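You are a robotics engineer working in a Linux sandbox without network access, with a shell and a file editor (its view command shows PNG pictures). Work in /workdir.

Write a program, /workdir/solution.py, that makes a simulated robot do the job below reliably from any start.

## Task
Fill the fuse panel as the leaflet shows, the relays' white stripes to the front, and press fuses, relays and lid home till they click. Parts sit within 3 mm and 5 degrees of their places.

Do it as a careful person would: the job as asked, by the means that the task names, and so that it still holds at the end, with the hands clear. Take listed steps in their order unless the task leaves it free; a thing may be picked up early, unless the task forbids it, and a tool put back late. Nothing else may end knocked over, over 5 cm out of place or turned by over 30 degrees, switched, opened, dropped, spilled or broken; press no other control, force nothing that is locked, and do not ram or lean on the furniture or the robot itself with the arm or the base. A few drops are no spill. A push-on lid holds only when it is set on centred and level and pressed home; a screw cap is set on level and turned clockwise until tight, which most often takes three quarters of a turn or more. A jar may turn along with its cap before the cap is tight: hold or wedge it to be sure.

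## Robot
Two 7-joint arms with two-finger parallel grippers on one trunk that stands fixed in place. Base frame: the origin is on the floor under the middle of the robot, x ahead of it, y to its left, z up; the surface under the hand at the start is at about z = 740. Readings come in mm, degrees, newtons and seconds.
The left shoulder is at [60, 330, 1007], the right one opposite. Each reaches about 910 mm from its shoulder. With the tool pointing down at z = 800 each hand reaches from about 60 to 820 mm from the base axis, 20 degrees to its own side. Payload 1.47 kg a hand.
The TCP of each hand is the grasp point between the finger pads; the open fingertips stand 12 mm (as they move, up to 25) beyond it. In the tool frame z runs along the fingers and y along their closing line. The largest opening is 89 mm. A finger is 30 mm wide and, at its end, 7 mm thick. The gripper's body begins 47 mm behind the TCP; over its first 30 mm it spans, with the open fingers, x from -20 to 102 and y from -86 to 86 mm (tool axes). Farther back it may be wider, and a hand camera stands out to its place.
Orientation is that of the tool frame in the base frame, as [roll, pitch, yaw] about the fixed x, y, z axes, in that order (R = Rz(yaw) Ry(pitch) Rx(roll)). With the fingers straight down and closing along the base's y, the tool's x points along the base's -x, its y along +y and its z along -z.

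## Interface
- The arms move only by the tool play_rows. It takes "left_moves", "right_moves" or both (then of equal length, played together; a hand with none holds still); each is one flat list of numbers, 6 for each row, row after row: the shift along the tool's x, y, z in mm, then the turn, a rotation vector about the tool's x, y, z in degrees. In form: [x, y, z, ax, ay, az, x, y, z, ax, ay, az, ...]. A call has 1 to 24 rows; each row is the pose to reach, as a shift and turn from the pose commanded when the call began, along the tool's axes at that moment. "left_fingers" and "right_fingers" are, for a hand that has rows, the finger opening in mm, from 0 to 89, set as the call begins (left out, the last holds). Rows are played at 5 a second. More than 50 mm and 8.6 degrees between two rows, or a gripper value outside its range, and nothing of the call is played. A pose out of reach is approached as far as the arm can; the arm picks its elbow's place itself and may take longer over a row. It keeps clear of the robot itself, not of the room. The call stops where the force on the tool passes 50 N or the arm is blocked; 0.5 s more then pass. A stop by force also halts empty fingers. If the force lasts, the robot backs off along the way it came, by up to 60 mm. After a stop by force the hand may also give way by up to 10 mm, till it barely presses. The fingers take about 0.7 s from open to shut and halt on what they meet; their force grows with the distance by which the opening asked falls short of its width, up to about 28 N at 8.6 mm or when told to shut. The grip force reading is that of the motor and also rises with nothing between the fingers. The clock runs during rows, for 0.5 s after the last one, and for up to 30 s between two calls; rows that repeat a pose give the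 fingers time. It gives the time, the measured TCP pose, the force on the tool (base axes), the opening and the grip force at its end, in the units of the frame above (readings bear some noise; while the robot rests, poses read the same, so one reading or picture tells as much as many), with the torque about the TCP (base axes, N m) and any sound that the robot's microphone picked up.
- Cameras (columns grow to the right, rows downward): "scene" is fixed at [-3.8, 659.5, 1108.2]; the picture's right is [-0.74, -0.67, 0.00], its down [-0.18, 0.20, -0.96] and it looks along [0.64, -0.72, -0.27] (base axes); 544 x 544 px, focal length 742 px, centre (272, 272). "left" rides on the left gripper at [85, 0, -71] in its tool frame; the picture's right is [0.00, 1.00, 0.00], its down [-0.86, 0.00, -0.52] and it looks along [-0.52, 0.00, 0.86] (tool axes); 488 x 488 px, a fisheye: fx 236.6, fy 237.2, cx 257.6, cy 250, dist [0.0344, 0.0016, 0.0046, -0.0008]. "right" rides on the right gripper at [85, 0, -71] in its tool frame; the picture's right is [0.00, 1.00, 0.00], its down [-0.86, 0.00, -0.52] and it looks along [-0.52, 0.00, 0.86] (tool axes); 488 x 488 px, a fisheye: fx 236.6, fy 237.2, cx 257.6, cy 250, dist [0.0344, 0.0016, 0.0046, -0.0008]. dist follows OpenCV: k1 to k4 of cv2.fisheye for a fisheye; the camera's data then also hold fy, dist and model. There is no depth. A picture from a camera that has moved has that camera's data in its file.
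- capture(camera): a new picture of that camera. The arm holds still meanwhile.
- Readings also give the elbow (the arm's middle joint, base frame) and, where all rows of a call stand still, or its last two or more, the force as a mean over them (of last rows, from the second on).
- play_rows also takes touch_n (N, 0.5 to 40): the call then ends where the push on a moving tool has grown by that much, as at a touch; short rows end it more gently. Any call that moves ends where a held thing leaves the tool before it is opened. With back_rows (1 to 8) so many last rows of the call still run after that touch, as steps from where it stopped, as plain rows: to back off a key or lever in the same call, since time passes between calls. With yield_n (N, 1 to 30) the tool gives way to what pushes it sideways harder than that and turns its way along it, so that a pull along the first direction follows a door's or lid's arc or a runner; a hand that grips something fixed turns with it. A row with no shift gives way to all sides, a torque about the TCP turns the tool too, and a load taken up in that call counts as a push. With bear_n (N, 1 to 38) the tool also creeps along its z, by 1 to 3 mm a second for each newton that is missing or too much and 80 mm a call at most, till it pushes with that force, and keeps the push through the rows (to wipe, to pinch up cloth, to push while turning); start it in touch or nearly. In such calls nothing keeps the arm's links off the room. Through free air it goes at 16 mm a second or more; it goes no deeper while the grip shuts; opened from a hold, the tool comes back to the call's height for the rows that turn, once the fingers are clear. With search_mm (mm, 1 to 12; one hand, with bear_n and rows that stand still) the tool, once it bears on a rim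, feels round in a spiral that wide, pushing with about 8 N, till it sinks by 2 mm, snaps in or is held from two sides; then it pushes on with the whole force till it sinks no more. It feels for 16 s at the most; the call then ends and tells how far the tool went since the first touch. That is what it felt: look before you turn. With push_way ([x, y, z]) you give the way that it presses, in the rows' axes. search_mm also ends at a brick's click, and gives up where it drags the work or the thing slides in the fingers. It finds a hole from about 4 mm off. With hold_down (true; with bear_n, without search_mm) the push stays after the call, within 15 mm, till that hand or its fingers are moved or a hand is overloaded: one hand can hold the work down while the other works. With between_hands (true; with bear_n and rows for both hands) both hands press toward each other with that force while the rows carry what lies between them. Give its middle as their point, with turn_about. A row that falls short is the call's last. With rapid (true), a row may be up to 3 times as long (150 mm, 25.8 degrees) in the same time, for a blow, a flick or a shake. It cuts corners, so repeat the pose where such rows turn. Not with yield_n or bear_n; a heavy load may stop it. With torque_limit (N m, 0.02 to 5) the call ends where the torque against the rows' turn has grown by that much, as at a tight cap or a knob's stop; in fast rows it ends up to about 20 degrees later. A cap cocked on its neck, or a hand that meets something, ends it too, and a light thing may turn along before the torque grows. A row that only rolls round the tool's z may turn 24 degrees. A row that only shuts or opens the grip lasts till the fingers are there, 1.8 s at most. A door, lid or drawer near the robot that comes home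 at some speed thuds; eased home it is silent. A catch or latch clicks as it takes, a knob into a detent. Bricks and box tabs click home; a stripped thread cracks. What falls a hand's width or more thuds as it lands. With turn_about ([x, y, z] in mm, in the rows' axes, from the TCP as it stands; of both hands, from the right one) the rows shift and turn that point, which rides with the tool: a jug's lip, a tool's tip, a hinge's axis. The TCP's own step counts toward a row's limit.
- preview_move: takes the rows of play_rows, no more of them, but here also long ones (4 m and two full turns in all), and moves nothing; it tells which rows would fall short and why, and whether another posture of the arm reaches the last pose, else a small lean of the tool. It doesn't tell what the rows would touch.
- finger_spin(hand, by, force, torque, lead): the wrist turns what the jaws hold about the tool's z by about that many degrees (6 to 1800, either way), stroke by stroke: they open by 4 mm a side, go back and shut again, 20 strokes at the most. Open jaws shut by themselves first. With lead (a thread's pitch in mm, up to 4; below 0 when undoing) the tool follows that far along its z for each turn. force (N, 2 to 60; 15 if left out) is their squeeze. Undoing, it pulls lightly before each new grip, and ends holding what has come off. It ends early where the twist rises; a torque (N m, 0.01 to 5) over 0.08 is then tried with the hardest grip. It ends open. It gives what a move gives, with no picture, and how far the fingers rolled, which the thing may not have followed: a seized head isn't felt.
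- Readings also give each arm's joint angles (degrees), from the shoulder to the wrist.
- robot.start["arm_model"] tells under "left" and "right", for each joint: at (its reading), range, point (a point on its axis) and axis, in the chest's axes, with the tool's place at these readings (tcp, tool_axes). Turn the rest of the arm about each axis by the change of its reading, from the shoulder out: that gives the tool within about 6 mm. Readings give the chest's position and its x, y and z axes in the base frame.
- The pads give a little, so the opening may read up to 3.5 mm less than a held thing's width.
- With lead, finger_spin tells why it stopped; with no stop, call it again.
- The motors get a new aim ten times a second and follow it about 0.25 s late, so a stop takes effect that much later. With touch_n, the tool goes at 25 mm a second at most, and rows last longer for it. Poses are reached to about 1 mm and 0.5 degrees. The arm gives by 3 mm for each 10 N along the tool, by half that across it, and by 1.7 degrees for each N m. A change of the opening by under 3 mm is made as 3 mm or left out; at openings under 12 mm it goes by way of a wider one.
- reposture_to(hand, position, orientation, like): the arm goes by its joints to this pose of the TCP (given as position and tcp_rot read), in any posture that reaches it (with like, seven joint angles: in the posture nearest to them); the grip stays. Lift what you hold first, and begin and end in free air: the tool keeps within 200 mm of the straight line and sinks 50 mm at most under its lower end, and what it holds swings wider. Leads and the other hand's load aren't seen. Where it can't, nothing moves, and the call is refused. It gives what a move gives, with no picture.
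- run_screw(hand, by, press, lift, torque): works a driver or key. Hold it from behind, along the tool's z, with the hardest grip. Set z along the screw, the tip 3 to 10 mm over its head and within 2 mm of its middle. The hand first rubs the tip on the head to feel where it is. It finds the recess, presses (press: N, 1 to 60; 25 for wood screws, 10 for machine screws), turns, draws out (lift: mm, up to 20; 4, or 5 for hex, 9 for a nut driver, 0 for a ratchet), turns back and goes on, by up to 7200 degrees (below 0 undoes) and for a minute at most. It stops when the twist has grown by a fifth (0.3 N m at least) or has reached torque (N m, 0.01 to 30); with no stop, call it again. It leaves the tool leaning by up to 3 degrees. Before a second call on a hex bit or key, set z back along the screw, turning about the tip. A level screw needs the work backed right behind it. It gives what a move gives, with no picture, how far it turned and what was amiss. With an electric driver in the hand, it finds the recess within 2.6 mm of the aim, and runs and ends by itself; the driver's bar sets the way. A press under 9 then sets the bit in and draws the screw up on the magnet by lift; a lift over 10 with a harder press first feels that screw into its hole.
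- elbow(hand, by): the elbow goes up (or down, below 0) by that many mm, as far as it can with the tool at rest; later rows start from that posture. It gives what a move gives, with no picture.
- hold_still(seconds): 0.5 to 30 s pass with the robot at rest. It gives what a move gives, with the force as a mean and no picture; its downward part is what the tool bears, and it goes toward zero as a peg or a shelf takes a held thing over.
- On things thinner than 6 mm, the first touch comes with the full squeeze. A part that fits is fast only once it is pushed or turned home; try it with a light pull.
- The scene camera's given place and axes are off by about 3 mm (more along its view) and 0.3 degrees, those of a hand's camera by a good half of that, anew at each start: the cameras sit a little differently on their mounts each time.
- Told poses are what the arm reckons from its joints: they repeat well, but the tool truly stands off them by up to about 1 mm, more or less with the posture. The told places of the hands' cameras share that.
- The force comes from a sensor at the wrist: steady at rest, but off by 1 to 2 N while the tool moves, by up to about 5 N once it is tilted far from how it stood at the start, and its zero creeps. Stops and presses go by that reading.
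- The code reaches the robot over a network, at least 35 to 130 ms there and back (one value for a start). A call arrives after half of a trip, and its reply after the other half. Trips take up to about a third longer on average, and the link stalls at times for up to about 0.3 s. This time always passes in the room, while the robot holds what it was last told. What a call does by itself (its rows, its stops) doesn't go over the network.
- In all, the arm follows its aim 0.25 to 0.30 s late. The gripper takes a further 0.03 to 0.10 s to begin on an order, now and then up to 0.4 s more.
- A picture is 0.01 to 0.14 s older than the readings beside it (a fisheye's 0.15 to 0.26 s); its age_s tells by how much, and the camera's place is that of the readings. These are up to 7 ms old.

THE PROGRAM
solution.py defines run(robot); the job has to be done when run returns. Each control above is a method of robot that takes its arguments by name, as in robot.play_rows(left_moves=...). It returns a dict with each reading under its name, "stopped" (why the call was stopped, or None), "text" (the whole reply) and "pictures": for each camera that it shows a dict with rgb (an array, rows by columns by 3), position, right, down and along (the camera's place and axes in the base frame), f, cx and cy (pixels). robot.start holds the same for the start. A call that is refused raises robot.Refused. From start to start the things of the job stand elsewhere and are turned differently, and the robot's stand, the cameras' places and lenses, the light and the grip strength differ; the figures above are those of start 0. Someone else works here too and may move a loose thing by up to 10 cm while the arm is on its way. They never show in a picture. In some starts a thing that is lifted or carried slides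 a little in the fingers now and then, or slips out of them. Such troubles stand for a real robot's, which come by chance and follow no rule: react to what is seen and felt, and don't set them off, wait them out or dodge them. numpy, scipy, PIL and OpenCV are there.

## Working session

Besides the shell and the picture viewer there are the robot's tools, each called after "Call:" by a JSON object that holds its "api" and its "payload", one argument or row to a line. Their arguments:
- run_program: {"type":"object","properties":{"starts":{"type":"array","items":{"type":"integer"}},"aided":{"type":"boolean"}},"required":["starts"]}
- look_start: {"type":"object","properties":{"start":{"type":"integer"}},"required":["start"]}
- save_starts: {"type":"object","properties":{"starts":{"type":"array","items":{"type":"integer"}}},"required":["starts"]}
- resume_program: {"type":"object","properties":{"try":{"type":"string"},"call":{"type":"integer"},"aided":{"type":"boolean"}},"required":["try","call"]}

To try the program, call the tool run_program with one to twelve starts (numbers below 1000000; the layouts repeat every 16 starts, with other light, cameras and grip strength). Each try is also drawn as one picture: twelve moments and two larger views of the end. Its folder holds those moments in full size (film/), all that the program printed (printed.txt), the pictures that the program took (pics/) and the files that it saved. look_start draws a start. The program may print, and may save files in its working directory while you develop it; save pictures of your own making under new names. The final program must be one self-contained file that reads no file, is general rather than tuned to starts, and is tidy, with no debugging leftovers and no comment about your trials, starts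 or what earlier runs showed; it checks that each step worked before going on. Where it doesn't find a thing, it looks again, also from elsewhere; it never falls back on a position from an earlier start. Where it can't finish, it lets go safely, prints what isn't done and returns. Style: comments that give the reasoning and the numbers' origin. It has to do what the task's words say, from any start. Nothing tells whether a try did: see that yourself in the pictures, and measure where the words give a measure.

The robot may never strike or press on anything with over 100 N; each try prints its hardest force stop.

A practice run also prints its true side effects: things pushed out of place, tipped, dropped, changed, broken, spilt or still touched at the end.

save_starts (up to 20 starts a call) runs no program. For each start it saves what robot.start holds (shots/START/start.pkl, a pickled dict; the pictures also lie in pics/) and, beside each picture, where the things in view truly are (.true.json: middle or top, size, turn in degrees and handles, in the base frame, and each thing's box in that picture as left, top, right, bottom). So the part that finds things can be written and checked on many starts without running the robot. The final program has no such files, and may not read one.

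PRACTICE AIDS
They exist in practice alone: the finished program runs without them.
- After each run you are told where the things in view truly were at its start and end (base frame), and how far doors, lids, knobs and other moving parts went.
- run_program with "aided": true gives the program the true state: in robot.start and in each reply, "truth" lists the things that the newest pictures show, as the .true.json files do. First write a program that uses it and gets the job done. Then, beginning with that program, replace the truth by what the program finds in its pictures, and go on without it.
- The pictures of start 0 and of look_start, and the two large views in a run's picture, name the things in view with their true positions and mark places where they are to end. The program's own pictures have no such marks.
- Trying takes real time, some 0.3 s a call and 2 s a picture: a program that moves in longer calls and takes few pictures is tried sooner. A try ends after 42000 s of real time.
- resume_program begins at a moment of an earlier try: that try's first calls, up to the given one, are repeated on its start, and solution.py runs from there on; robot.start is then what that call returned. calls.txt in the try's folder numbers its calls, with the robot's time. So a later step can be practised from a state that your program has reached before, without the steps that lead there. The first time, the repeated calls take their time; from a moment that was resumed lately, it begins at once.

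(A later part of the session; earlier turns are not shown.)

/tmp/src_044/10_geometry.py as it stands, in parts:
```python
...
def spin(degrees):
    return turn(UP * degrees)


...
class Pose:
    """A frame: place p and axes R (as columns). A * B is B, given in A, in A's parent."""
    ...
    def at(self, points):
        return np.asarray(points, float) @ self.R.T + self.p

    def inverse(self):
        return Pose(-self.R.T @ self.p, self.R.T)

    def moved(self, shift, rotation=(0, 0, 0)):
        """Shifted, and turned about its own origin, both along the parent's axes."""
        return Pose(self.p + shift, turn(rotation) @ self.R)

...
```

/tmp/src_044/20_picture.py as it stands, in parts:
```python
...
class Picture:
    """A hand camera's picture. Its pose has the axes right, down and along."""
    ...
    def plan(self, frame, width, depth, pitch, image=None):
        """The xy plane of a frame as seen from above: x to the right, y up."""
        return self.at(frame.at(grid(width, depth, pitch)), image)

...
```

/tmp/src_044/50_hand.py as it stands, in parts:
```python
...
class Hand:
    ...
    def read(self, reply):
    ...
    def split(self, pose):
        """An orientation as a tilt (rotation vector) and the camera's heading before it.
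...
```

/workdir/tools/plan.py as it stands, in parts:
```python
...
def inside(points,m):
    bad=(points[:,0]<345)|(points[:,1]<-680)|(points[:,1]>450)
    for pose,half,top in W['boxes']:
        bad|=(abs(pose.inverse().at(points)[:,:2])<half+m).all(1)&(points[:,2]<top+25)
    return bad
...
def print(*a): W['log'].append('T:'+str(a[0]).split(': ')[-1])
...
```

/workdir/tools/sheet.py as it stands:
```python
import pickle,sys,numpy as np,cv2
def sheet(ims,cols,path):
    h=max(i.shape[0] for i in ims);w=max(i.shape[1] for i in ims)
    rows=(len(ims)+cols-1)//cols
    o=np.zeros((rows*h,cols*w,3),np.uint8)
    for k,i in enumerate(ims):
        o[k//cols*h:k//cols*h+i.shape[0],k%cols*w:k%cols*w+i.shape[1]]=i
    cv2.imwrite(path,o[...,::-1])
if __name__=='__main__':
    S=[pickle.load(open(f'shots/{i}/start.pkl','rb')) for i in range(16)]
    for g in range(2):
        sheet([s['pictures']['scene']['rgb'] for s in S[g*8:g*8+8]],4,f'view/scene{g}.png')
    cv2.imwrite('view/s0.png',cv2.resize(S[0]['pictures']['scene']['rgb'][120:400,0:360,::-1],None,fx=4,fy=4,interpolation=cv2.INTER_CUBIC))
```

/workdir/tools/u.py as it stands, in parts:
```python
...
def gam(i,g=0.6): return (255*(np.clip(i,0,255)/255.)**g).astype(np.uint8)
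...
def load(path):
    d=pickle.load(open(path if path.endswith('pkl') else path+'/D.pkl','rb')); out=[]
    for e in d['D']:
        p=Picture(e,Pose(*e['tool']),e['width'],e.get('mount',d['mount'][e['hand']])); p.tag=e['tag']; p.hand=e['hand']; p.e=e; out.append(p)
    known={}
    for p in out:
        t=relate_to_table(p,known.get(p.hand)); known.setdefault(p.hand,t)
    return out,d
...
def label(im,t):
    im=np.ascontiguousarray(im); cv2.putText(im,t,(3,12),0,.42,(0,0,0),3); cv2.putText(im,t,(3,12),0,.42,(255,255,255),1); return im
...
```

Call:
{"api": "run_program", "payload": {
  "starts": [504,505,506,507,508,509,510,511,512,513,514,515]
}}

```text
start 504: the program ran to its end; ended at 1128 s after 938 calls; force stops 1, the hardest at 50 N; side effects: none; picture: runs/044_start504/film.png
truly, at the start (base frame, mm): grey relay middle [517.0, -383.0, 759.0], turned -66.0 degrees; black relay middle [455.0, -486.0, 759.0], turned -122.0 degrees; green relay middle [549.0, -308.0, 759.0], turned -107.0 degrees; green maxi fuse middle [736.0, 68.0, 764.0], turned -76.0 degrees; blue maxi fuse middle [721.0, 126.0, 764.0], turned -76.0 degrees; red blade fuse middle [535.0, 163.0, 757.0], turned -83.0 degrees; orange blade fuse middle [497.0, 112.0, 757.0], turned -83.0 degrees; yellow blade fuse middle [546.0, 72.0, 757.0], turned -83.0 degrees; blue blade fuse middle [485.0, 204.0, 757.0], turned -83.0 degrees; blue blade fuse middle [541.0, 118.0, 757.0], turned -83.0 degrees; white blade fuse middle [503.0, 67.0, 757.0], turned -83.0 degrees; red blade fuse middle [491.0, 158.0, 757.0], turned -83.0 degrees; yellow blade fuse middle [529.0, 209.0, 757.0], turned -83.0 degrees; panel lid middle [699.0, -419.0, 772.0], turned -119.0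 degrees; long fuse holder middle [516.0, 138.0, 747.0], turned -83.0 degrees; short fuse holder middle [728.0, 97.0, 750.0], turned -76.0 degrees
truly, at the end (base frame, mm): grey relay middle [670.0, -64.0, 784.0], turned -90.0 degrees; black relay middle [670.0, -130.0, 785.0], turned -90.0 degrees; green relay middle [670.0, -196.0, 784.0], turned -90.0 degrees; green maxi fuse middle [628.0, -205.0, 781.0], turned -90.0 degrees; blue maxi fuse middle [601.0, -205.0, 781.0], turned -90.0 degrees; red blade fuse middle [601.0, -115.0, 779.0], turned -90.0 degrees; orange blade fuse middle [628.0, -81.0, 779.0], turned -90.0 degrees; yellow blade fuse middle [601.0, -149.0, 779.0], turned -90.0 degrees; blue blade fuse middle [628.0, -149.0, 779.0], turned -90.0 degrees; blue blade fuse middle [601.0, -47.0, 779.0], turned -90.0 degrees; white blade fuse middle [601.0, -81.0, 779.0], turned -90.0 degrees; red blade fuse middle [628.0, -47.0, 779.0], turned -90.0 degrees; yellow blade fuse middle [628.0, -115.0, 779.0], turned -90.0 degrees; panel lid middle [640.0, -130.0, 796.0], turned -90.0 degrees

start 505: the program ran to its end; ended at 1628 s after 1205 calls; force stops 1, the hardest at 50 N; side effects: none; picture: runs/044_start505/film.png
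truly, at the start (base frame, mm): grey relay middle [523.0, -346.0, 754.0], turned 27.0 degrees; black relay middle [608.0, -476.0, 754.0], turned -123.0 degrees; green relay middle [637.0, -342.0, 754.0], turned 85.0 degrees; green maxi fuse middle [742.0, 162.0, 764.0], turned -89.0 degrees; blue maxi fuse middle [740.0, 222.0, 764.0], turned -89.0 degrees; red blade fuse middle [647.0, 152.0, 757.0], turned -121.0 degrees; orange blade fuse middle [585.0, 135.0, 757.0], turned -121.0 degrees; yellow blade fuse middle [599.0, 73.0, 757.0], turned -121.0 degrees; blue blade fuse middle [633.0, 214.0, 757.0], turned -121.0 degrees; blue blade fuse middle [623.0, 112.0, 757.0], turned -121.0 degrees; white blade fuse middle [562.0, 96.0, 757.0], turned -121.0 degrees; red blade fuse middle [609.0, 175.0, 757.0], turned -121.0 degrees; yellow blade fuse middle [671.0, 191.0, 757.0], turned -121.0 degrees; panel lid middle [768.0, -441.0, 772.0], turned -106.0 degrees; long fuse holder middle [616.0, 143.0, 747.0], turned -121.0 degrees; short fuse holder middle [741.0, 192.0, 750.0], turned -89.0 degrees
truly, at the end (base frame, mm): yellow blade fuse middle [651.0, -149.0, 779.0], turned -90.0 degrees; panel lid middle [690.0, -130.0, 796.0], turned -90.0 degrees
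black relay: it slipped out of the fingers

start 506: the program ran to its end; ended at 1329 s after 1055 calls; force stops 1, the hardest at 50 N; side effects: none; picture: runs/044_start506/film.png
truly, at the start (base frame, mm): grey relay middle [537.0, -191.0, 754.0], turned 135.0 degrees; black relay middle [600.0, -285.0, 759.0], turned -85.0 degrees; green relay middle [463.0, -125.0, 759.0], turned -73.0 degrees; green maxi fuse middle [702.0, 239.0, 764.0], turned -52.0 degrees; blue maxi fuse middle [664.0, 286.0, 764.0], turned -52.0 degrees; red blade fuse middle [571.0, 176.0, 757.0], turned -81.0 degrees; orange blade fuse middle [535.0, 123.0, 757.0], turned -81.0 degrees; yellow blade fuse middle [586.0, 85.0, 757.0], turned -81.0 degrees; blue blade fuse middle [520.0, 214.0, 757.0], turned -81.0 degrees; blue blade fuse middle [578.0, 130.0, 757.0], turned -81.0 degrees; white blade fuse middle [542.0, 78.0, 757.0], turned -81.0 degrees; red blade fuse middle [527.0, 168.0, 757.0], turned -81.0 degrees; yellow blade fuse middle [563.0, 221.0, 757.0], turned -81.0 degrees; panel lid middle [716.0, -285.0, 772.0], turned -77.0 degrees; long fuse holder middle [553.0, 149.0, 747.0], turned -81.0 degrees; short fuse holder middle [683.0, 262.0, 750.0], turned -52.0 degrees
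truly, at the end (base frame, mm): grey relay middle [720.0, 36.0, 784.0], turned -90.0 degrees; black relay middle [720.0, -30.0, 785.0], turned -90.0 degrees; green relay middle [720.0, -96.0, 784.0], turned -90.0 degrees; green maxi fuse middle [678.0, -105.0, 782.0], turned -90.0 degrees; blue maxi fuse middle [651.0, -105.0, 781.0], turned -90.0 degrees; red blade fuse middle [651.0, -15.0, 779.0], turned -90.0 degrees; orange blade fuse middle [678.0, 19.0, 779.0], turned -90.0 degrees; yellow blade fuse middle [651.0, -49.0, 779.0], turned -90.0 degrees; blue blade fuse middle [678.0, -49.0, 779.0], turned -90.0 degrees; blue blade fuse middle [651.0, 53.0, 779.0], turned -90.0 degrees; white blade fuse middle [651.0, 19.0, 779.0], turned -90.0 degrees; red blade fuse middle [678.0, 53.0, 779.0], turned -90.0 degrees; yellow blade fuse middle [678.0, -15.0, 779.0], turned -90.0 degrees; panel lid middle [690.0, -30.0, 796.0], turned -90.0 degrees

start 507: the program ran to its end; ended at 1116 s after 924 calls; force stops 0; side effects: none; picture: runs/044_start507/film.png
truly, at the start (base frame, mm): grey relay middle [417.0, -325.0, 759.0], turned -74.0 degrees; black relay middle [478.0, -399.0, 759.0], turned -117.0 degrees; green relay middle [507.0, -283.0, 759.0], turned -87.0 degrees; green maxi fuse middle [722.0, 99.0, 764.0], turned -87.0 degrees; blue maxi fuse middle [719.0, 159.0, 764.0], turned -87.0 degrees; red blade fuse middle [494.0, 144.0, 757.0], turned -62.0 degrees; orange blade fuse middle [478.0, 83.0, 757.0], turned -62.0 degrees; yellow blade fuse middle [538.0, 63.0, 757.0], turned -62.0 degrees; blue blade fuse middle [434.0, 164.0, 757.0], turned -62.0 degrees; blue blade fuse middle [516.0, 104.0, 757.0], turned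 -62.0 degrees; white blade fuse middle [500.0, 42.0, 757.0], turned -62.0 degrees; red blade fuse middle [456.0, 123.0, 757.0], turned -62.0 degrees; yellow blade fuse middle [473.0, 185.0, 757.0], turned -62.0 degrees; panel lid middle [692.0, -354.0, 772.0], turned -82.0 degrees; long fuse holder middle [486.0, 114.0, 747.0], turned -62.0 degrees
truly, at the end (base frame, mm): grey relay middle [670.0, -14.0, 784.0], turned -90.0 degrees; blue maxi fuse middle [601.0, -155.0, 781.0], turned -90.0 degrees; red blade fuse middle [628.0, 3.0, 779.0], turned -90.0 degrees; orange blade fuse middle [628.0, -31.0, 779.0], turned -90.0 degrees; yellow blade fuse middle [601.0, -99.0, 779.0], turned -90.0 degrees; blue blade fuse middle [628.0, -99.0, 779.0], turned -90.0 degrees; blue blade fuse middle [601.0, 3.0, 779.0], turned -90.0 degrees; white blade fuse middle [601.0, -31.0, 779.0], turned -90.0 degrees; red blade fuse middle [601.0, -65.0, 779.0], turned -90.0 degrees; yellow blade fuse middle [628.0, -65.0, 779.0], turned -90.0 degrees; panel lid middle [640.0, -80.0, 796.0], turned -90.0 degrees

start 508: the program ran to its end; ended at 1571 s after 1183 calls; force stops 1, the hardest at 50 N; side effects: none; picture: runs/044_start508/film.png
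truly, at the start (base frame, mm): grey relay middle [537.0, -422.0, 759.0], turned -85.0 degrees; black relay middle [593.0, -501.0, 759.0], turned -56.0 degrees; green relay middle [496.0, -337.0, 759.0], turned -105.0 degrees; green maxi fuse middle [815.0, 34.0, 764.0], turned -69.0 degrees; blue maxi fuse middle [794.0, 90.0, 764.0], turned -69.0 degrees; red blade fuse middle [615.0, 110.0, 757.0], turned -114.0 degrees; orange blade fuse middle [556.0, 86.0, 757.0], turned -114.0 degrees; yellow blade fuse middle [578.0, 26.0, 757.0], turned -114.0 degrees; blue blade fuse middle [594.0, 170.0, 757.0], turned -114.0 degrees; blue blade fuse middle [596.0, 68.0, 757.0], turned -114.0 degrees; white blade fuse middle [538.0, 44.0, 757.0], turned -114.0 degrees; red blade fuse middle [575.0, 128.0, 757.0], turned -114.0 degrees; yellow blade fuse middle [634.0, 152.0, 757.0], turned -114.0 degrees; panel lid middle [748.0, -508.0, 772.0], turned -69.0 degrees; long fuse holder middle [586.0, 98.0, 747.0], turned -114.0 degrees
truly, at the end (base frame, mm): yellow blade fuse middle [651.0, -199.0, 779.0], turned -90.0 degrees; panel lid middle [690.0, -180.0, 796.0], turned -90.0 degrees
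green relay: it is no longer where it was seen

start 509: the program ran to its end; ended at 1286 s after 1050 calls; force stops 0; side effects: none; picture: runs/044_start509/film.png
truly, at the start (base frame, mm): grey relay middle [533.0, -329.0, 759.0], turned -71.0 degrees; black relay middle [408.0, -395.0, 759.0], turned -118.0 degrees; green relay middle [481.0, -193.0, 754.0], turned -115.0 degrees; green maxi fuse middle [729.0, 169.0, 764.0], turned -63.0 degrees; blue maxi fuse middle [702.0, 223.0, 764.0], turned -63.0 degrees; red blade fuse middle [595.0, 189.0, 757.0], turned -97.0 degrees; orange blade fuse middle [546.0, 149.0, 757.0], turned -97.0 degrees; yellow blade fuse middle [584.0, 98.0, 757.0], turned -97.0 degrees; blue blade fuse middle [557.0, 240.0, 757.0], turned -97.0 degrees; blue blade fuse middle [589.0, 144.0, 757.0], turned -97.0 degrees; white blade fuse middle [540.0, 104.0, 757.0], turned -97.0 degrees; red blade fuse middle [551.0, 195.0, 757.0], turned -97.0 degrees; yellow blade fuse middle [601.0, 235.0, 757.0], turned -97.0 degrees; panel lid middle [761.0, -362.0, 772.0], turned -34.0 degrees; long fuse holder middle [570.0, 169.0, 747.0], turned -97.0 degrees; short fuse holder middle [716.0, 196.0, 750.0], turned -63.0 degrees
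truly, at the end (base frame, mm): grey relay middle [670.0, -14.0, 785.0], turned -90.0 degrees; black relay middle [670.0, -80.0, 784.0], turned -90.0 degrees; green relay middle [670.0, -146.0, 784.0], turned -90.0 degrees; green maxi fuse middle [628.0, -155.0, 781.0], turned -90.0 degrees; blue maxi fuse middle [601.0, -155.0, 781.0], turned -90.0 degrees; red blade fuse middle [601.0, -65.0, 779.0], turned -90.0 degrees; orange blade fuse middle [628.0, -31.0, 779.0], turned -90.0 degrees; yellow blade fuse middle [601.0, -99.0, 780.0], turned -90.0 degrees; blue blade fuse middle [628.0, -99.0, 779.0], turned -90.0 degrees; blue blade fuse middle [601.0, 3.0, 779.0], turned -90.0 degrees; white blade fuse middle [601.0, -31.0, 779.0], turned -90.0 degrees; red blade fuse middle [628.0, 3.0, 779.0], turned -90.0 degrees; yellow blade fuse middle [628.0, -65.0, 779.0], turned -90.0 degrees; panel lid middle [640.0, -80.0, 796.0], turned -90.0 degrees
grey relay: it is no longer where it was seen

start 510: the program ran to its end; ended at 1449 s after 1157 calls; force stops 2, the hardest at 50 N; side effects: none; picture: runs/044_start510/film.png
truly, at the start (base frame, mm): grey relay middle [476.0, -195.0, 759.0], turned -85.0 degrees; black relay middle [468.0, -337.0, 759.0], turned -85.0 degrees; green relay middle [502.0, -258.0, 754.0], turned 161.0 degrees; green maxi fuse middle [685.0, 164.0, 764.0], turned -74.0 degrees; blue maxi fuse middle [669.0, 222.0, 764.0], turned -74.0 degrees; red blade fuse middle [597.0, 282.0, 757.0], turned -87.0 degrees; orange blade fuse middle [555.0, 233.0, 757.0], turned -87.0 degrees; yellow blade fuse middle [601.0, 190.0, 757.0], turned -87.0 degrees; blue blade fuse middle [550.0, 325.0, 757.0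], turned -87.0 degrees; blue blade fuse middle [599.0, 236.0, 757.0], turned -87.0 degrees; white blade fuse middle [557.0, 188.0, 757.0], turned -87.0 degrees; red blade fuse middle [553.0, 279.0, 757.0], turned -87.0 degrees; yellow blade fuse middle [594.0, 328.0, 757.0], turned -87.0 degrees; panel lid middle [686.0, -327.0, 772.0], turned -104.0 degrees; short fuse holder middle [677.0, 193.0, 750.0], turned -74.0 degrees; long fuse holder middle [576.0, 258.0, 747.0], turned -87.0 degrees
truly, at the end (base frame, mm): grey relay middle [670.0, 36.0, 784.0], turned -90.0 degrees; black relay middle [670.0, -30.0, 784.0], turned -90.0 degrees; green relay middle [670.0, -96.0, 784.0], turned -90.0 degrees; green maxi fuse middle [628.0, -105.0, 781.0], turned -90.0 degrees; blue maxi fuse middle [601.0, -105.0, 782.0], turned -90.0 degrees; red blade fuse middle [601.0, -15.0, 779.0], turned -90.0 degrees; orange blade fuse middle [628.0, 19.0, 779.0], turned -90.0 degrees; yellow blade fuse middle [601.0, -49.0, 779.0], turned -90.0 degrees; blue blade fuse middle [601.0, 53.0, 779.0], turned -90.0 degrees; blue blade fuse middle [628.0, -49.0, 779.0], turned -90.0 degrees; white blade fuse middle [601.0, 19.0, 779.0], turned -90.0 degrees; red blade fuse middle [628.0, 53.0, 779.0], turned -90.0 degrees; yellow blade fuse middle [628.0, -15.0, 779.0], turned -90.0 degrees; panel lid middle [640.0, -30.0, 796.0], turned -90.0 degrees; long fuse holder middle [576.0, 258.0, 747.0], turned -87.0 degrees

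start 511: the program ran to its end; ended at 1086 s after 915 calls; force stops 0; side effects: none; picture: runs/044_start511/film.png
truly, at the start (base frame, mm): grey relay middle [570.0, -304.0, 759.0], turned -102.0 degrees; black relay middle [602.0, -366.0, 759.0], turned -124.0 degrees; green relay middle [525.0, -219.0, 759.0], turned -100.0 degrees; green maxi fuse middle [762.0, 171.0, 764.0], turned -79.0 degrees; blue maxi fuse middle [750.0, 230.0, 764.0], turned -79.0 degrees; red blade fuse middle [648.0, 276.0, 757.0], turned -112.0 degrees; orange blade fuse middle [590.0, 250.0, 757.0], turned -112.0 degrees; yellow blade fuse middle [614.0, 191.0, 757.0], turned -112.0 degrees; blue blade fuse middle [631.0, 234.0, 757.0], turned -112.0 degrees; white blade fuse middle [573.0, 207.0, 757.0], turned -112.0 degrees; red blade fuse middle [608.0, 293.0, 757.0], turned -112.0 degrees; yellow blade fuse middle [666.0, 319.0, 757.0], turned -112.0 degrees; panel lid middle [716.0, -315.0, 772.0], turned -91.0 degrees; long fuse holder middle [619.0, 263.0, 747.0], turned -112.0 degrees
truly, at the end (base frame, mm): grey relay middle [720.0, 36.0, 784.0], turned -90.0 degrees; black relay middle [720.0, -30.0, 784.0], turned -90.0 degrees; green relay middle [720.0, -96.0, 785.0], turned -90.0 degrees; green maxi fuse middle [678.0, -105.0, 781.0], turned -90.0 degrees; blue maxi fuse middle [651.0, -105.0, 780.0], turned -90.0 degrees; red blade fuse middle [678.0, 53.0, 779.0], turned -90.0 degrees; orange blade fuse middle [678.0, 19.0, 779.0], turned -90.0 degrees; yellow blade fuse middle [651.0, -49.0, 779.0], turned -90.0 degrees; blue blade fuse middle [651.0, 53.0, 779.0], turned -90.0 degrees; blue blade fuse middle [678.0, -49.0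, 779.0], turned -90.0 degrees; white blade fuse middle [651.0, 19.0, 779.0], turned -90.0 degrees; red blade fuse middle [651.0, -15.0, 779.0], turned -90.0 degrees; yellow blade fuse middle [678.0, -15.0, 779.0], turned -90.0 degrees; panel lid middle [690.0, -30.0, 796.0], turned -90.0 degrees; long fuse holder middle [619.0, 263.0, 747.0], turned -112.0 degrees

start 512: the program ran to its end; ended at 1310 s after 1033 calls; force stops 1, the hardest at 51 N; side effects: none; picture: runs/044_start512/film.png
truly, at the start (base frame, mm): grey relay middle [468.0, -312.0, 759.0], turned -98.0 degrees; black relay middle [576.0, -398.0, 754.0], turned 116.0 degrees; green relay middle [446.0, -157.0, 759.0], turned -120.0 degrees; green maxi fuse middle [696.0, 168.0, 764.0], turned -122.0 degrees; blue maxi fuse middle [728.0, 219.0, 764.0], turned -122.0 degrees; red blade fuse middle [567.0, 234.0, 757.0], turned -82.0 degrees; orange blade fuse middle [529.0, 182.0, 757.0], turned -82.0 degrees; yellow blade fuse middle [579.0, 143.0, 757.0], turned -82.0 degrees; blue blade fuse middle [517.0, 273.0, 757.0], turned -82.0 degrees; blue blade fuse middle [573.0, 188.0, 757.0], turned -82.0 degrees; white blade fuse middle [536.0, 137.0, 757.0], turned -82.0 degrees; red blade fuse middle [523.0, 228.0, 757.0], turned -82.0 degrees; yellow blade fuse middle [560.0, 279.0, 757.0], turned -82.0 degrees; panel lid middle [714.0, -313.0, 772.0], turned -92.0 degrees; long fuse holder middle [548.0, 208.0, 747.0], turned -82.0 degrees; short fuse holder middle [712.0, 194.0, 750.0], turned -122.0 degrees
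truly, at the end (base frame, mm): grey relay middle [670.0, 36.0, 785.0], turned -90.0 degrees; black relay middle [670.0, -30.0, 784.0], turned -90.0 degrees; green relay middle [670.0, -96.0, 784.0], turned -90.0 degrees; green maxi fuse middle [628.0, -105.0, 781.0], turned -90.0 degrees; blue maxi fuse middle [601.0, -105.0, 781.0], turned -90.0 degrees; red blade fuse middle [601.0, -15.0, 779.0], turned -90.0 degrees; orange blade fuse middle [628.0, 19.0, 780.0], turned -90.0 degrees; yellow blade fuse middle [628.0, -15.0, 779.0], turned -90.0 degrees; blue blade fuse middle [628.0, -49.0, 779.0], turned -90.0 degrees; blue blade fuse middle [601.0, 53.0, 779.0], turned -90.0 degrees; white blade fuse middle [601.0, 19.0, 779.0], turned -90.0 degrees; red blade fuse middle [628.0, 53.0, 779.0], turned -90.0 degrees; yellow blade fuse middle [601.0, -49.0, 779.0], turned -90.0 degrees; panel lid middle [640.0, -30.0, 796.0], turned -90.0 degrees
dark lid: it slipped out of the fingers

start 513: the program ran to its end; ended at 1257 s after 1002 calls; force stops 0; side effects: none; picture: runs/044_start513/film.png
truly, at the start (base frame, mm): grey relay middle [599.0, -334.0, 759.0], turned -123.0 degrees; black relay middle [536.0, -332.0, 759.0], turned -117.0 degrees; green relay middle [570.0, -230.0, 754.0], turned -92.0 degrees; green maxi fuse middle [730.0, 88.0, 764.0], turned -88.0 degrees; blue maxi fuse middle [728.0, 148.0, 764.0], turned -88.0 degrees; red blade fuse middle [615.0, 206.0, 757.0], turned -61.0 degrees; orange blade fuse middle [600.0, 144.0, 757.0], turned -61.0 degrees; yellow blade fuse middle [660.0, 126.0, 757.0], turned -61.0 degrees; blue blade fuse middle [554.0, 224.0, 757.0], turned -61.0 degrees; blue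 blade fuse middle [638.0, 166.0, 757.0], turned -61.0 degrees; white blade fuse middle [622.0, 104.0, 757.0], turned -61.0 degrees; red blade fuse middle [577.0, 184.0, 757.0], turned -61.0 degrees; yellow blade fuse middle [593.0, 246.0, 757.0], turned -61.0 degrees; panel lid middle [781.0, -336.0, 772.0], turned -109.0 degrees; long fuse holder middle [607.0, 175.0, 747.0], turned -61.0 degrees; short fuse holder middle [729.0, 118.0, 750.0], turned -88.0 degrees
truly, at the end (base frame, mm): grey relay middle [720.0, -14.0, 784.0], turned -90.0 degrees; black relay middle [720.0, -80.0, 784.0], turned -90.0 degrees; green relay middle [720.0, -146.0, 784.0], turned -90.0 degrees; green maxi fuse middle [678.0, -155.0, 780.0], turned -90.0 degrees; blue maxi fuse middle [651.0, -155.0, 781.0], turned -90.0 degrees; red blade fuse middle [678.0, 3.0, 779.0], turned -90.0 degrees; orange blade fuse middle [678.0, -31.0, 779.0], turned -90.0 degrees; yellow blade fuse middle [678.0, -65.0, 780.0], turned -90.0 degrees; blue blade fuse middle [651.0, 3.0, 779.0], turned -90.0 degrees; blue blade fuse middle [678.0, -99.0, 779.0], turned -90.0 degrees; white blade fuse middle [651.0, -31.0, 779.0], turned -90.0 degrees; red blade fuse middle [651.0, -65.0, 779.0], turned -90.0 degrees; yellow blade fuse middle [651.0, -99.0, 780.0], turned -90.0 degrees; panel lid middle [690.0, -80.0, 796.0], turned -90.0 degrees

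start 514: the program ran to its end; ended at 1524 s after 1200 calls; force stops 2, the hardest at 50 N; side effects: none; picture: runs/044_start514/film.png
truly, at the start (base frame, mm): grey relay middle [470.0, -318.0, 759.0], turned -123.0 degrees; black relay middle [479.0, -491.0, 754.0], turned -87.0 degrees; green relay middle [489.0, -405.0, 759.0], turned -125.0 degrees; green maxi fuse middle [799.0, 34.0, 764.0], turned -61.0 degrees; blue maxi fuse middle [770.0, 86.0, 764.0], turned -61.0 degrees; red blade fuse middle [540.0, 35.0, 757.0], turned -118.0 degrees; orange blade fuse middle [480.0, 15.0, 757.0], turned -118.0 degrees; yellow blade fuse middle [497.0, -46.0, 757.0], turned -118.0 degrees; blue blade fuse middle [523.0, 96.0, 757.0], turned -118.0 degrees; blue blade fuse middle [518.0, -5.0, 757.0], turned -118.0 degrees; white blade fuse middle [458.0, -25.0, 757.0], turned -118.0 degrees; red blade fuse middle [501.0, 56.0, 757.0], turned -118.0 degrees; yellow blade fuse middle [562.0, 76.0, 757.0], turned -118.0 degrees; panel lid middle [658.0, -505.0, 772.0], turned -98.0 degrees; long fuse holder middle [510.0, 25.0, 747.0], turned -118.0 degrees
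truly, at the end (base frame, mm): yellow blade fuse middle [601.0, -199.0, 779.0], turned -90.0 degrees; panel lid middle [640.0, -180.0, 796.0], turned -90.0 degrees

start 515: the program ran to its end; ended at 1196 s after 992 calls; force stops 3, the hardest at 50 N; side effects: none; picture: runs/044_start515/film.png
truly, at the start (base frame, mm): grey relay middle [508.0, -232.0, 759.0], turned -79.0 degrees; black relay middle [526.0, -290.0, 759.0], turned -109.0 degrees; green relay middle [561.0, -169.0, 759.0], turned -84.0 degrees; green maxi fuse middle [798.0, 223.0, 764.0], turned -65.0 degrees; blue maxi fuse middle [773.0, 278.0, 764.0], turned -65.0 degrees; red blade fuse middle [530.0, 218.0, 757.0], turned -68.0 degrees; orange blade fuse middle [507.0, 159.0, 757.0], turned -68.0 degrees; yellow blade fuse middle [565.0, 133.0, 757.0], turned -68.0 degrees; blue blade fuse middle [472.0, 244.0, 757.0], turned -68.0 degrees; blue blade fuse middle [547.0, 176.0, 757.0], turned -68.0 degrees; white blade fuse middle [524.0, 117.0, 757.0], turned -68.0 degrees; red blade fuse middle [489.0, 202.0, 757.0], turned -68.0 degrees; yellow blade fuse middle [513.0, 261.0, 757.0], turned -68.0 degrees; panel lid middle [708.0, -272.0, 772.0], turned -85.0 degrees; long fuse holder middle [518.0, 189.0, 747.0], turned -68.0 degrees
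truly, at the end (base frame, mm): grey relay middle [720.0, 36.0, 784.0], turned -90.0 degrees; black relay middle [720.0, -30.0, 784.0], turned -90.0 degrees; green relay middle [720.0, -96.0, 784.0], turned -90.0 degrees; green maxi fuse middle [678.0, -105.0, 781.0], turned -90.0 degrees; blue maxi fuse middle [651.0, -105.0, 781.0], turned -90.0 degrees; red blade fuse middle [651.0, -15.0, 779.0], turned -90.0 degrees; orange blade fuse middle [678.0, 19.0, 779.0], turned -90.0 degrees; yellow blade fuse middle [651.0, -49.0, 779.0], turned -90.0 degrees; blue blade fuse middle [678.0, -49.0, 779.0], turned -90.0 degrees; blue blade fuse middle [651.0, 53.0, 780.0], turned -90.0 degrees; white blade fuse middle [651.0, 19.0, 779.0], turned -90.0 degrees; red blade fuse middle [678.0, 53.0, 779.0], turned -90.0 degrees; yellow blade fuse middle [678.0, -15.0, 779.0], turned -90.0 degrees; panel lid middle [690.0, -30.0, 796.0], turned -90.0 degrees
```

```bash
cd /workdir; cmp solution.py /tmp/final_044.py && echo same; for s in 504 505 506 507 508 509 510 511 512 513 514 515; do echo "$s: $(tr '\n' ';' < runs/044_start$s/printed.txt)"; done; tail -5 runs/044_start505/calls.txt | cut -c1-200; grep -ci "snap" runs/044_start505/calls.txt; ls runs/044_start505/pics | tail -14; ls runs/044_start505/film; python3 -c "
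import json,glob; print(json.load(open(sorted(glob.glob('runs/044_start505/pics/*_right.json'))[-1])))"
```

```text
same
504: 
505: black relay: it slipped out of the fingers;
506: 
507: 
508: green relay: it is no longer where it was seen;
509: grey relay: it is no longer where it was seen;
510: 
511: 
512: dark lid: it slipped out of the fingers;
513: 
514: 
515: 
1200 1619.6 s play_rows
1201 1622.1 s play_rows
1202 1623.3 s play_rows
1203 1627.0 s play_rows
1204 1628.0 s play_rows
0
937_left.json
937_left.png
943_left.json
943_left.png
948_left.json
948_left.png
955_left.json
955_left.png
959_left.json
959_left.png
989_left.json
989_left.png
995_left.json
995_left.png
00_0s.png
01_49s.png
02_100s.png
03_159s.png
04_252s.png
05_394s.png
06_550s.png
07_723s.png
08_895s.png
09_1101s.png
10_1357s.png
11_1628s.png
{'position': [751.5, -82.5, 911.6], 'right': [0.0001, -1.0, -0.0001], 'down': [-0.931, -0.0002, 0.3649], 'along': [-0.3649, -0.0, -0.931], 'f': 236.6, 'cx': 257.6, 'cy': 250.0, 'fy': 237.2, 'dist': [0.0344, 0.0016, 0.0046, -0.0008], 'model': 'fisheye', 'age_s': 0.185}
```

View /workdir/runs/044_start505/film.png

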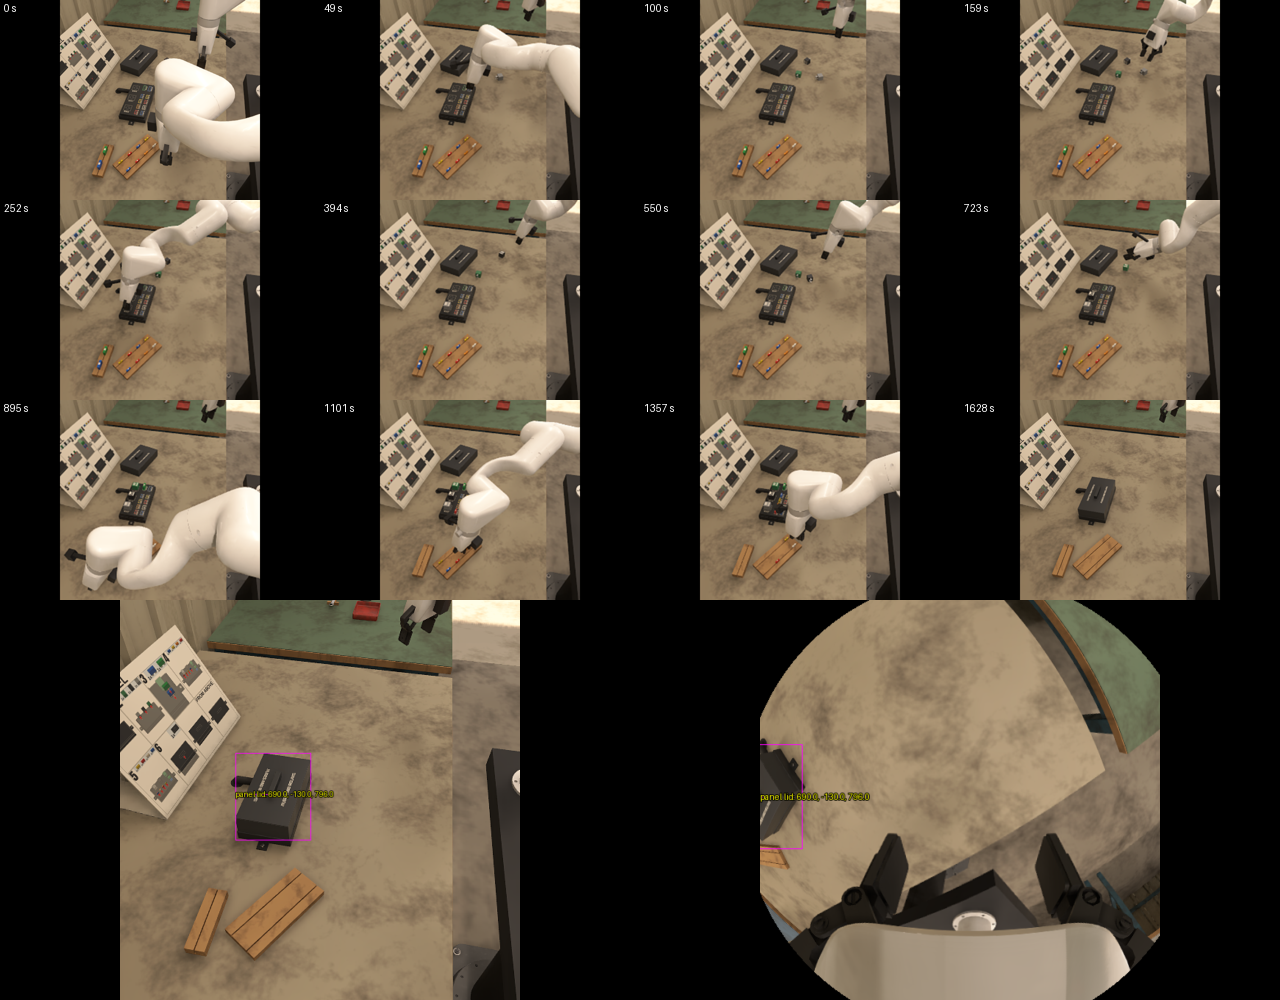

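```bash
cd /workdir; cat > tools/inside.py <<'E'
# the panel before the lid, rectified: python3 tools/inside.py 044
exec(open('/workdir/tools/u.py').read())
import json
PAN={0:(640,-30),1:(690,-80),2:(640,-180),3:(690,-30),4:(690,-30),5:(690,-30),6:(640,-80),7:(640,-30),8:(640,-130),9:(690,-130),10:(690,-30),11:(640,-80),12:(690,-180),13:(640,-80),14:(640,-30),15:(690,-30)}
tiles=[]
for d in sorted(glob.glob('/workdir/runs/%s_*'%sys.argv[1])):
    s=int(d.split('start')[1]); panel=Pose([*PAN[s%16],784],spin(-90))
    F=sorted([f for f in glob.glob(d+'/pics/*.json') if 'scene' not in f and 'true' not in f],key=lambda f:int(f.split('/')[-1].split('_')[0]))
    best=None
    for f in F[::-1][:25]:
        j=json.load(open(f)); q=panel.inverse().at(j['position'])
        if abs(q[0]-19)<15 and q[2]<150 and abs(q[1])<90: best=f; break
    j=json.load(open(best)); j['rgb']=cv2.imread(best[:-4]+'png')[...,::-1]
    p=Picture(j,Pose([0,0,2000]),0,np.zeros(6)); p.pose=Pose(j['position'],np.column_stack([j['right'],j['down'],j['along']]))
    tiles.append(label(gam(p.plan(panel.moved([10,0,0]),270,170,.5),.75),'%d %s'%(s,best.split('/')[-1])))
while len(tiles)%3: tiles.append(0*tiles[0])
cv2.imwrite('/tmp/o.png',np.vstack([np.hstack(tiles[i:i+3]) for i in range(0,len(tiles),3)])[...,::-1])
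E
python3 tools/inside.py 044
```

```text
(no output)
```

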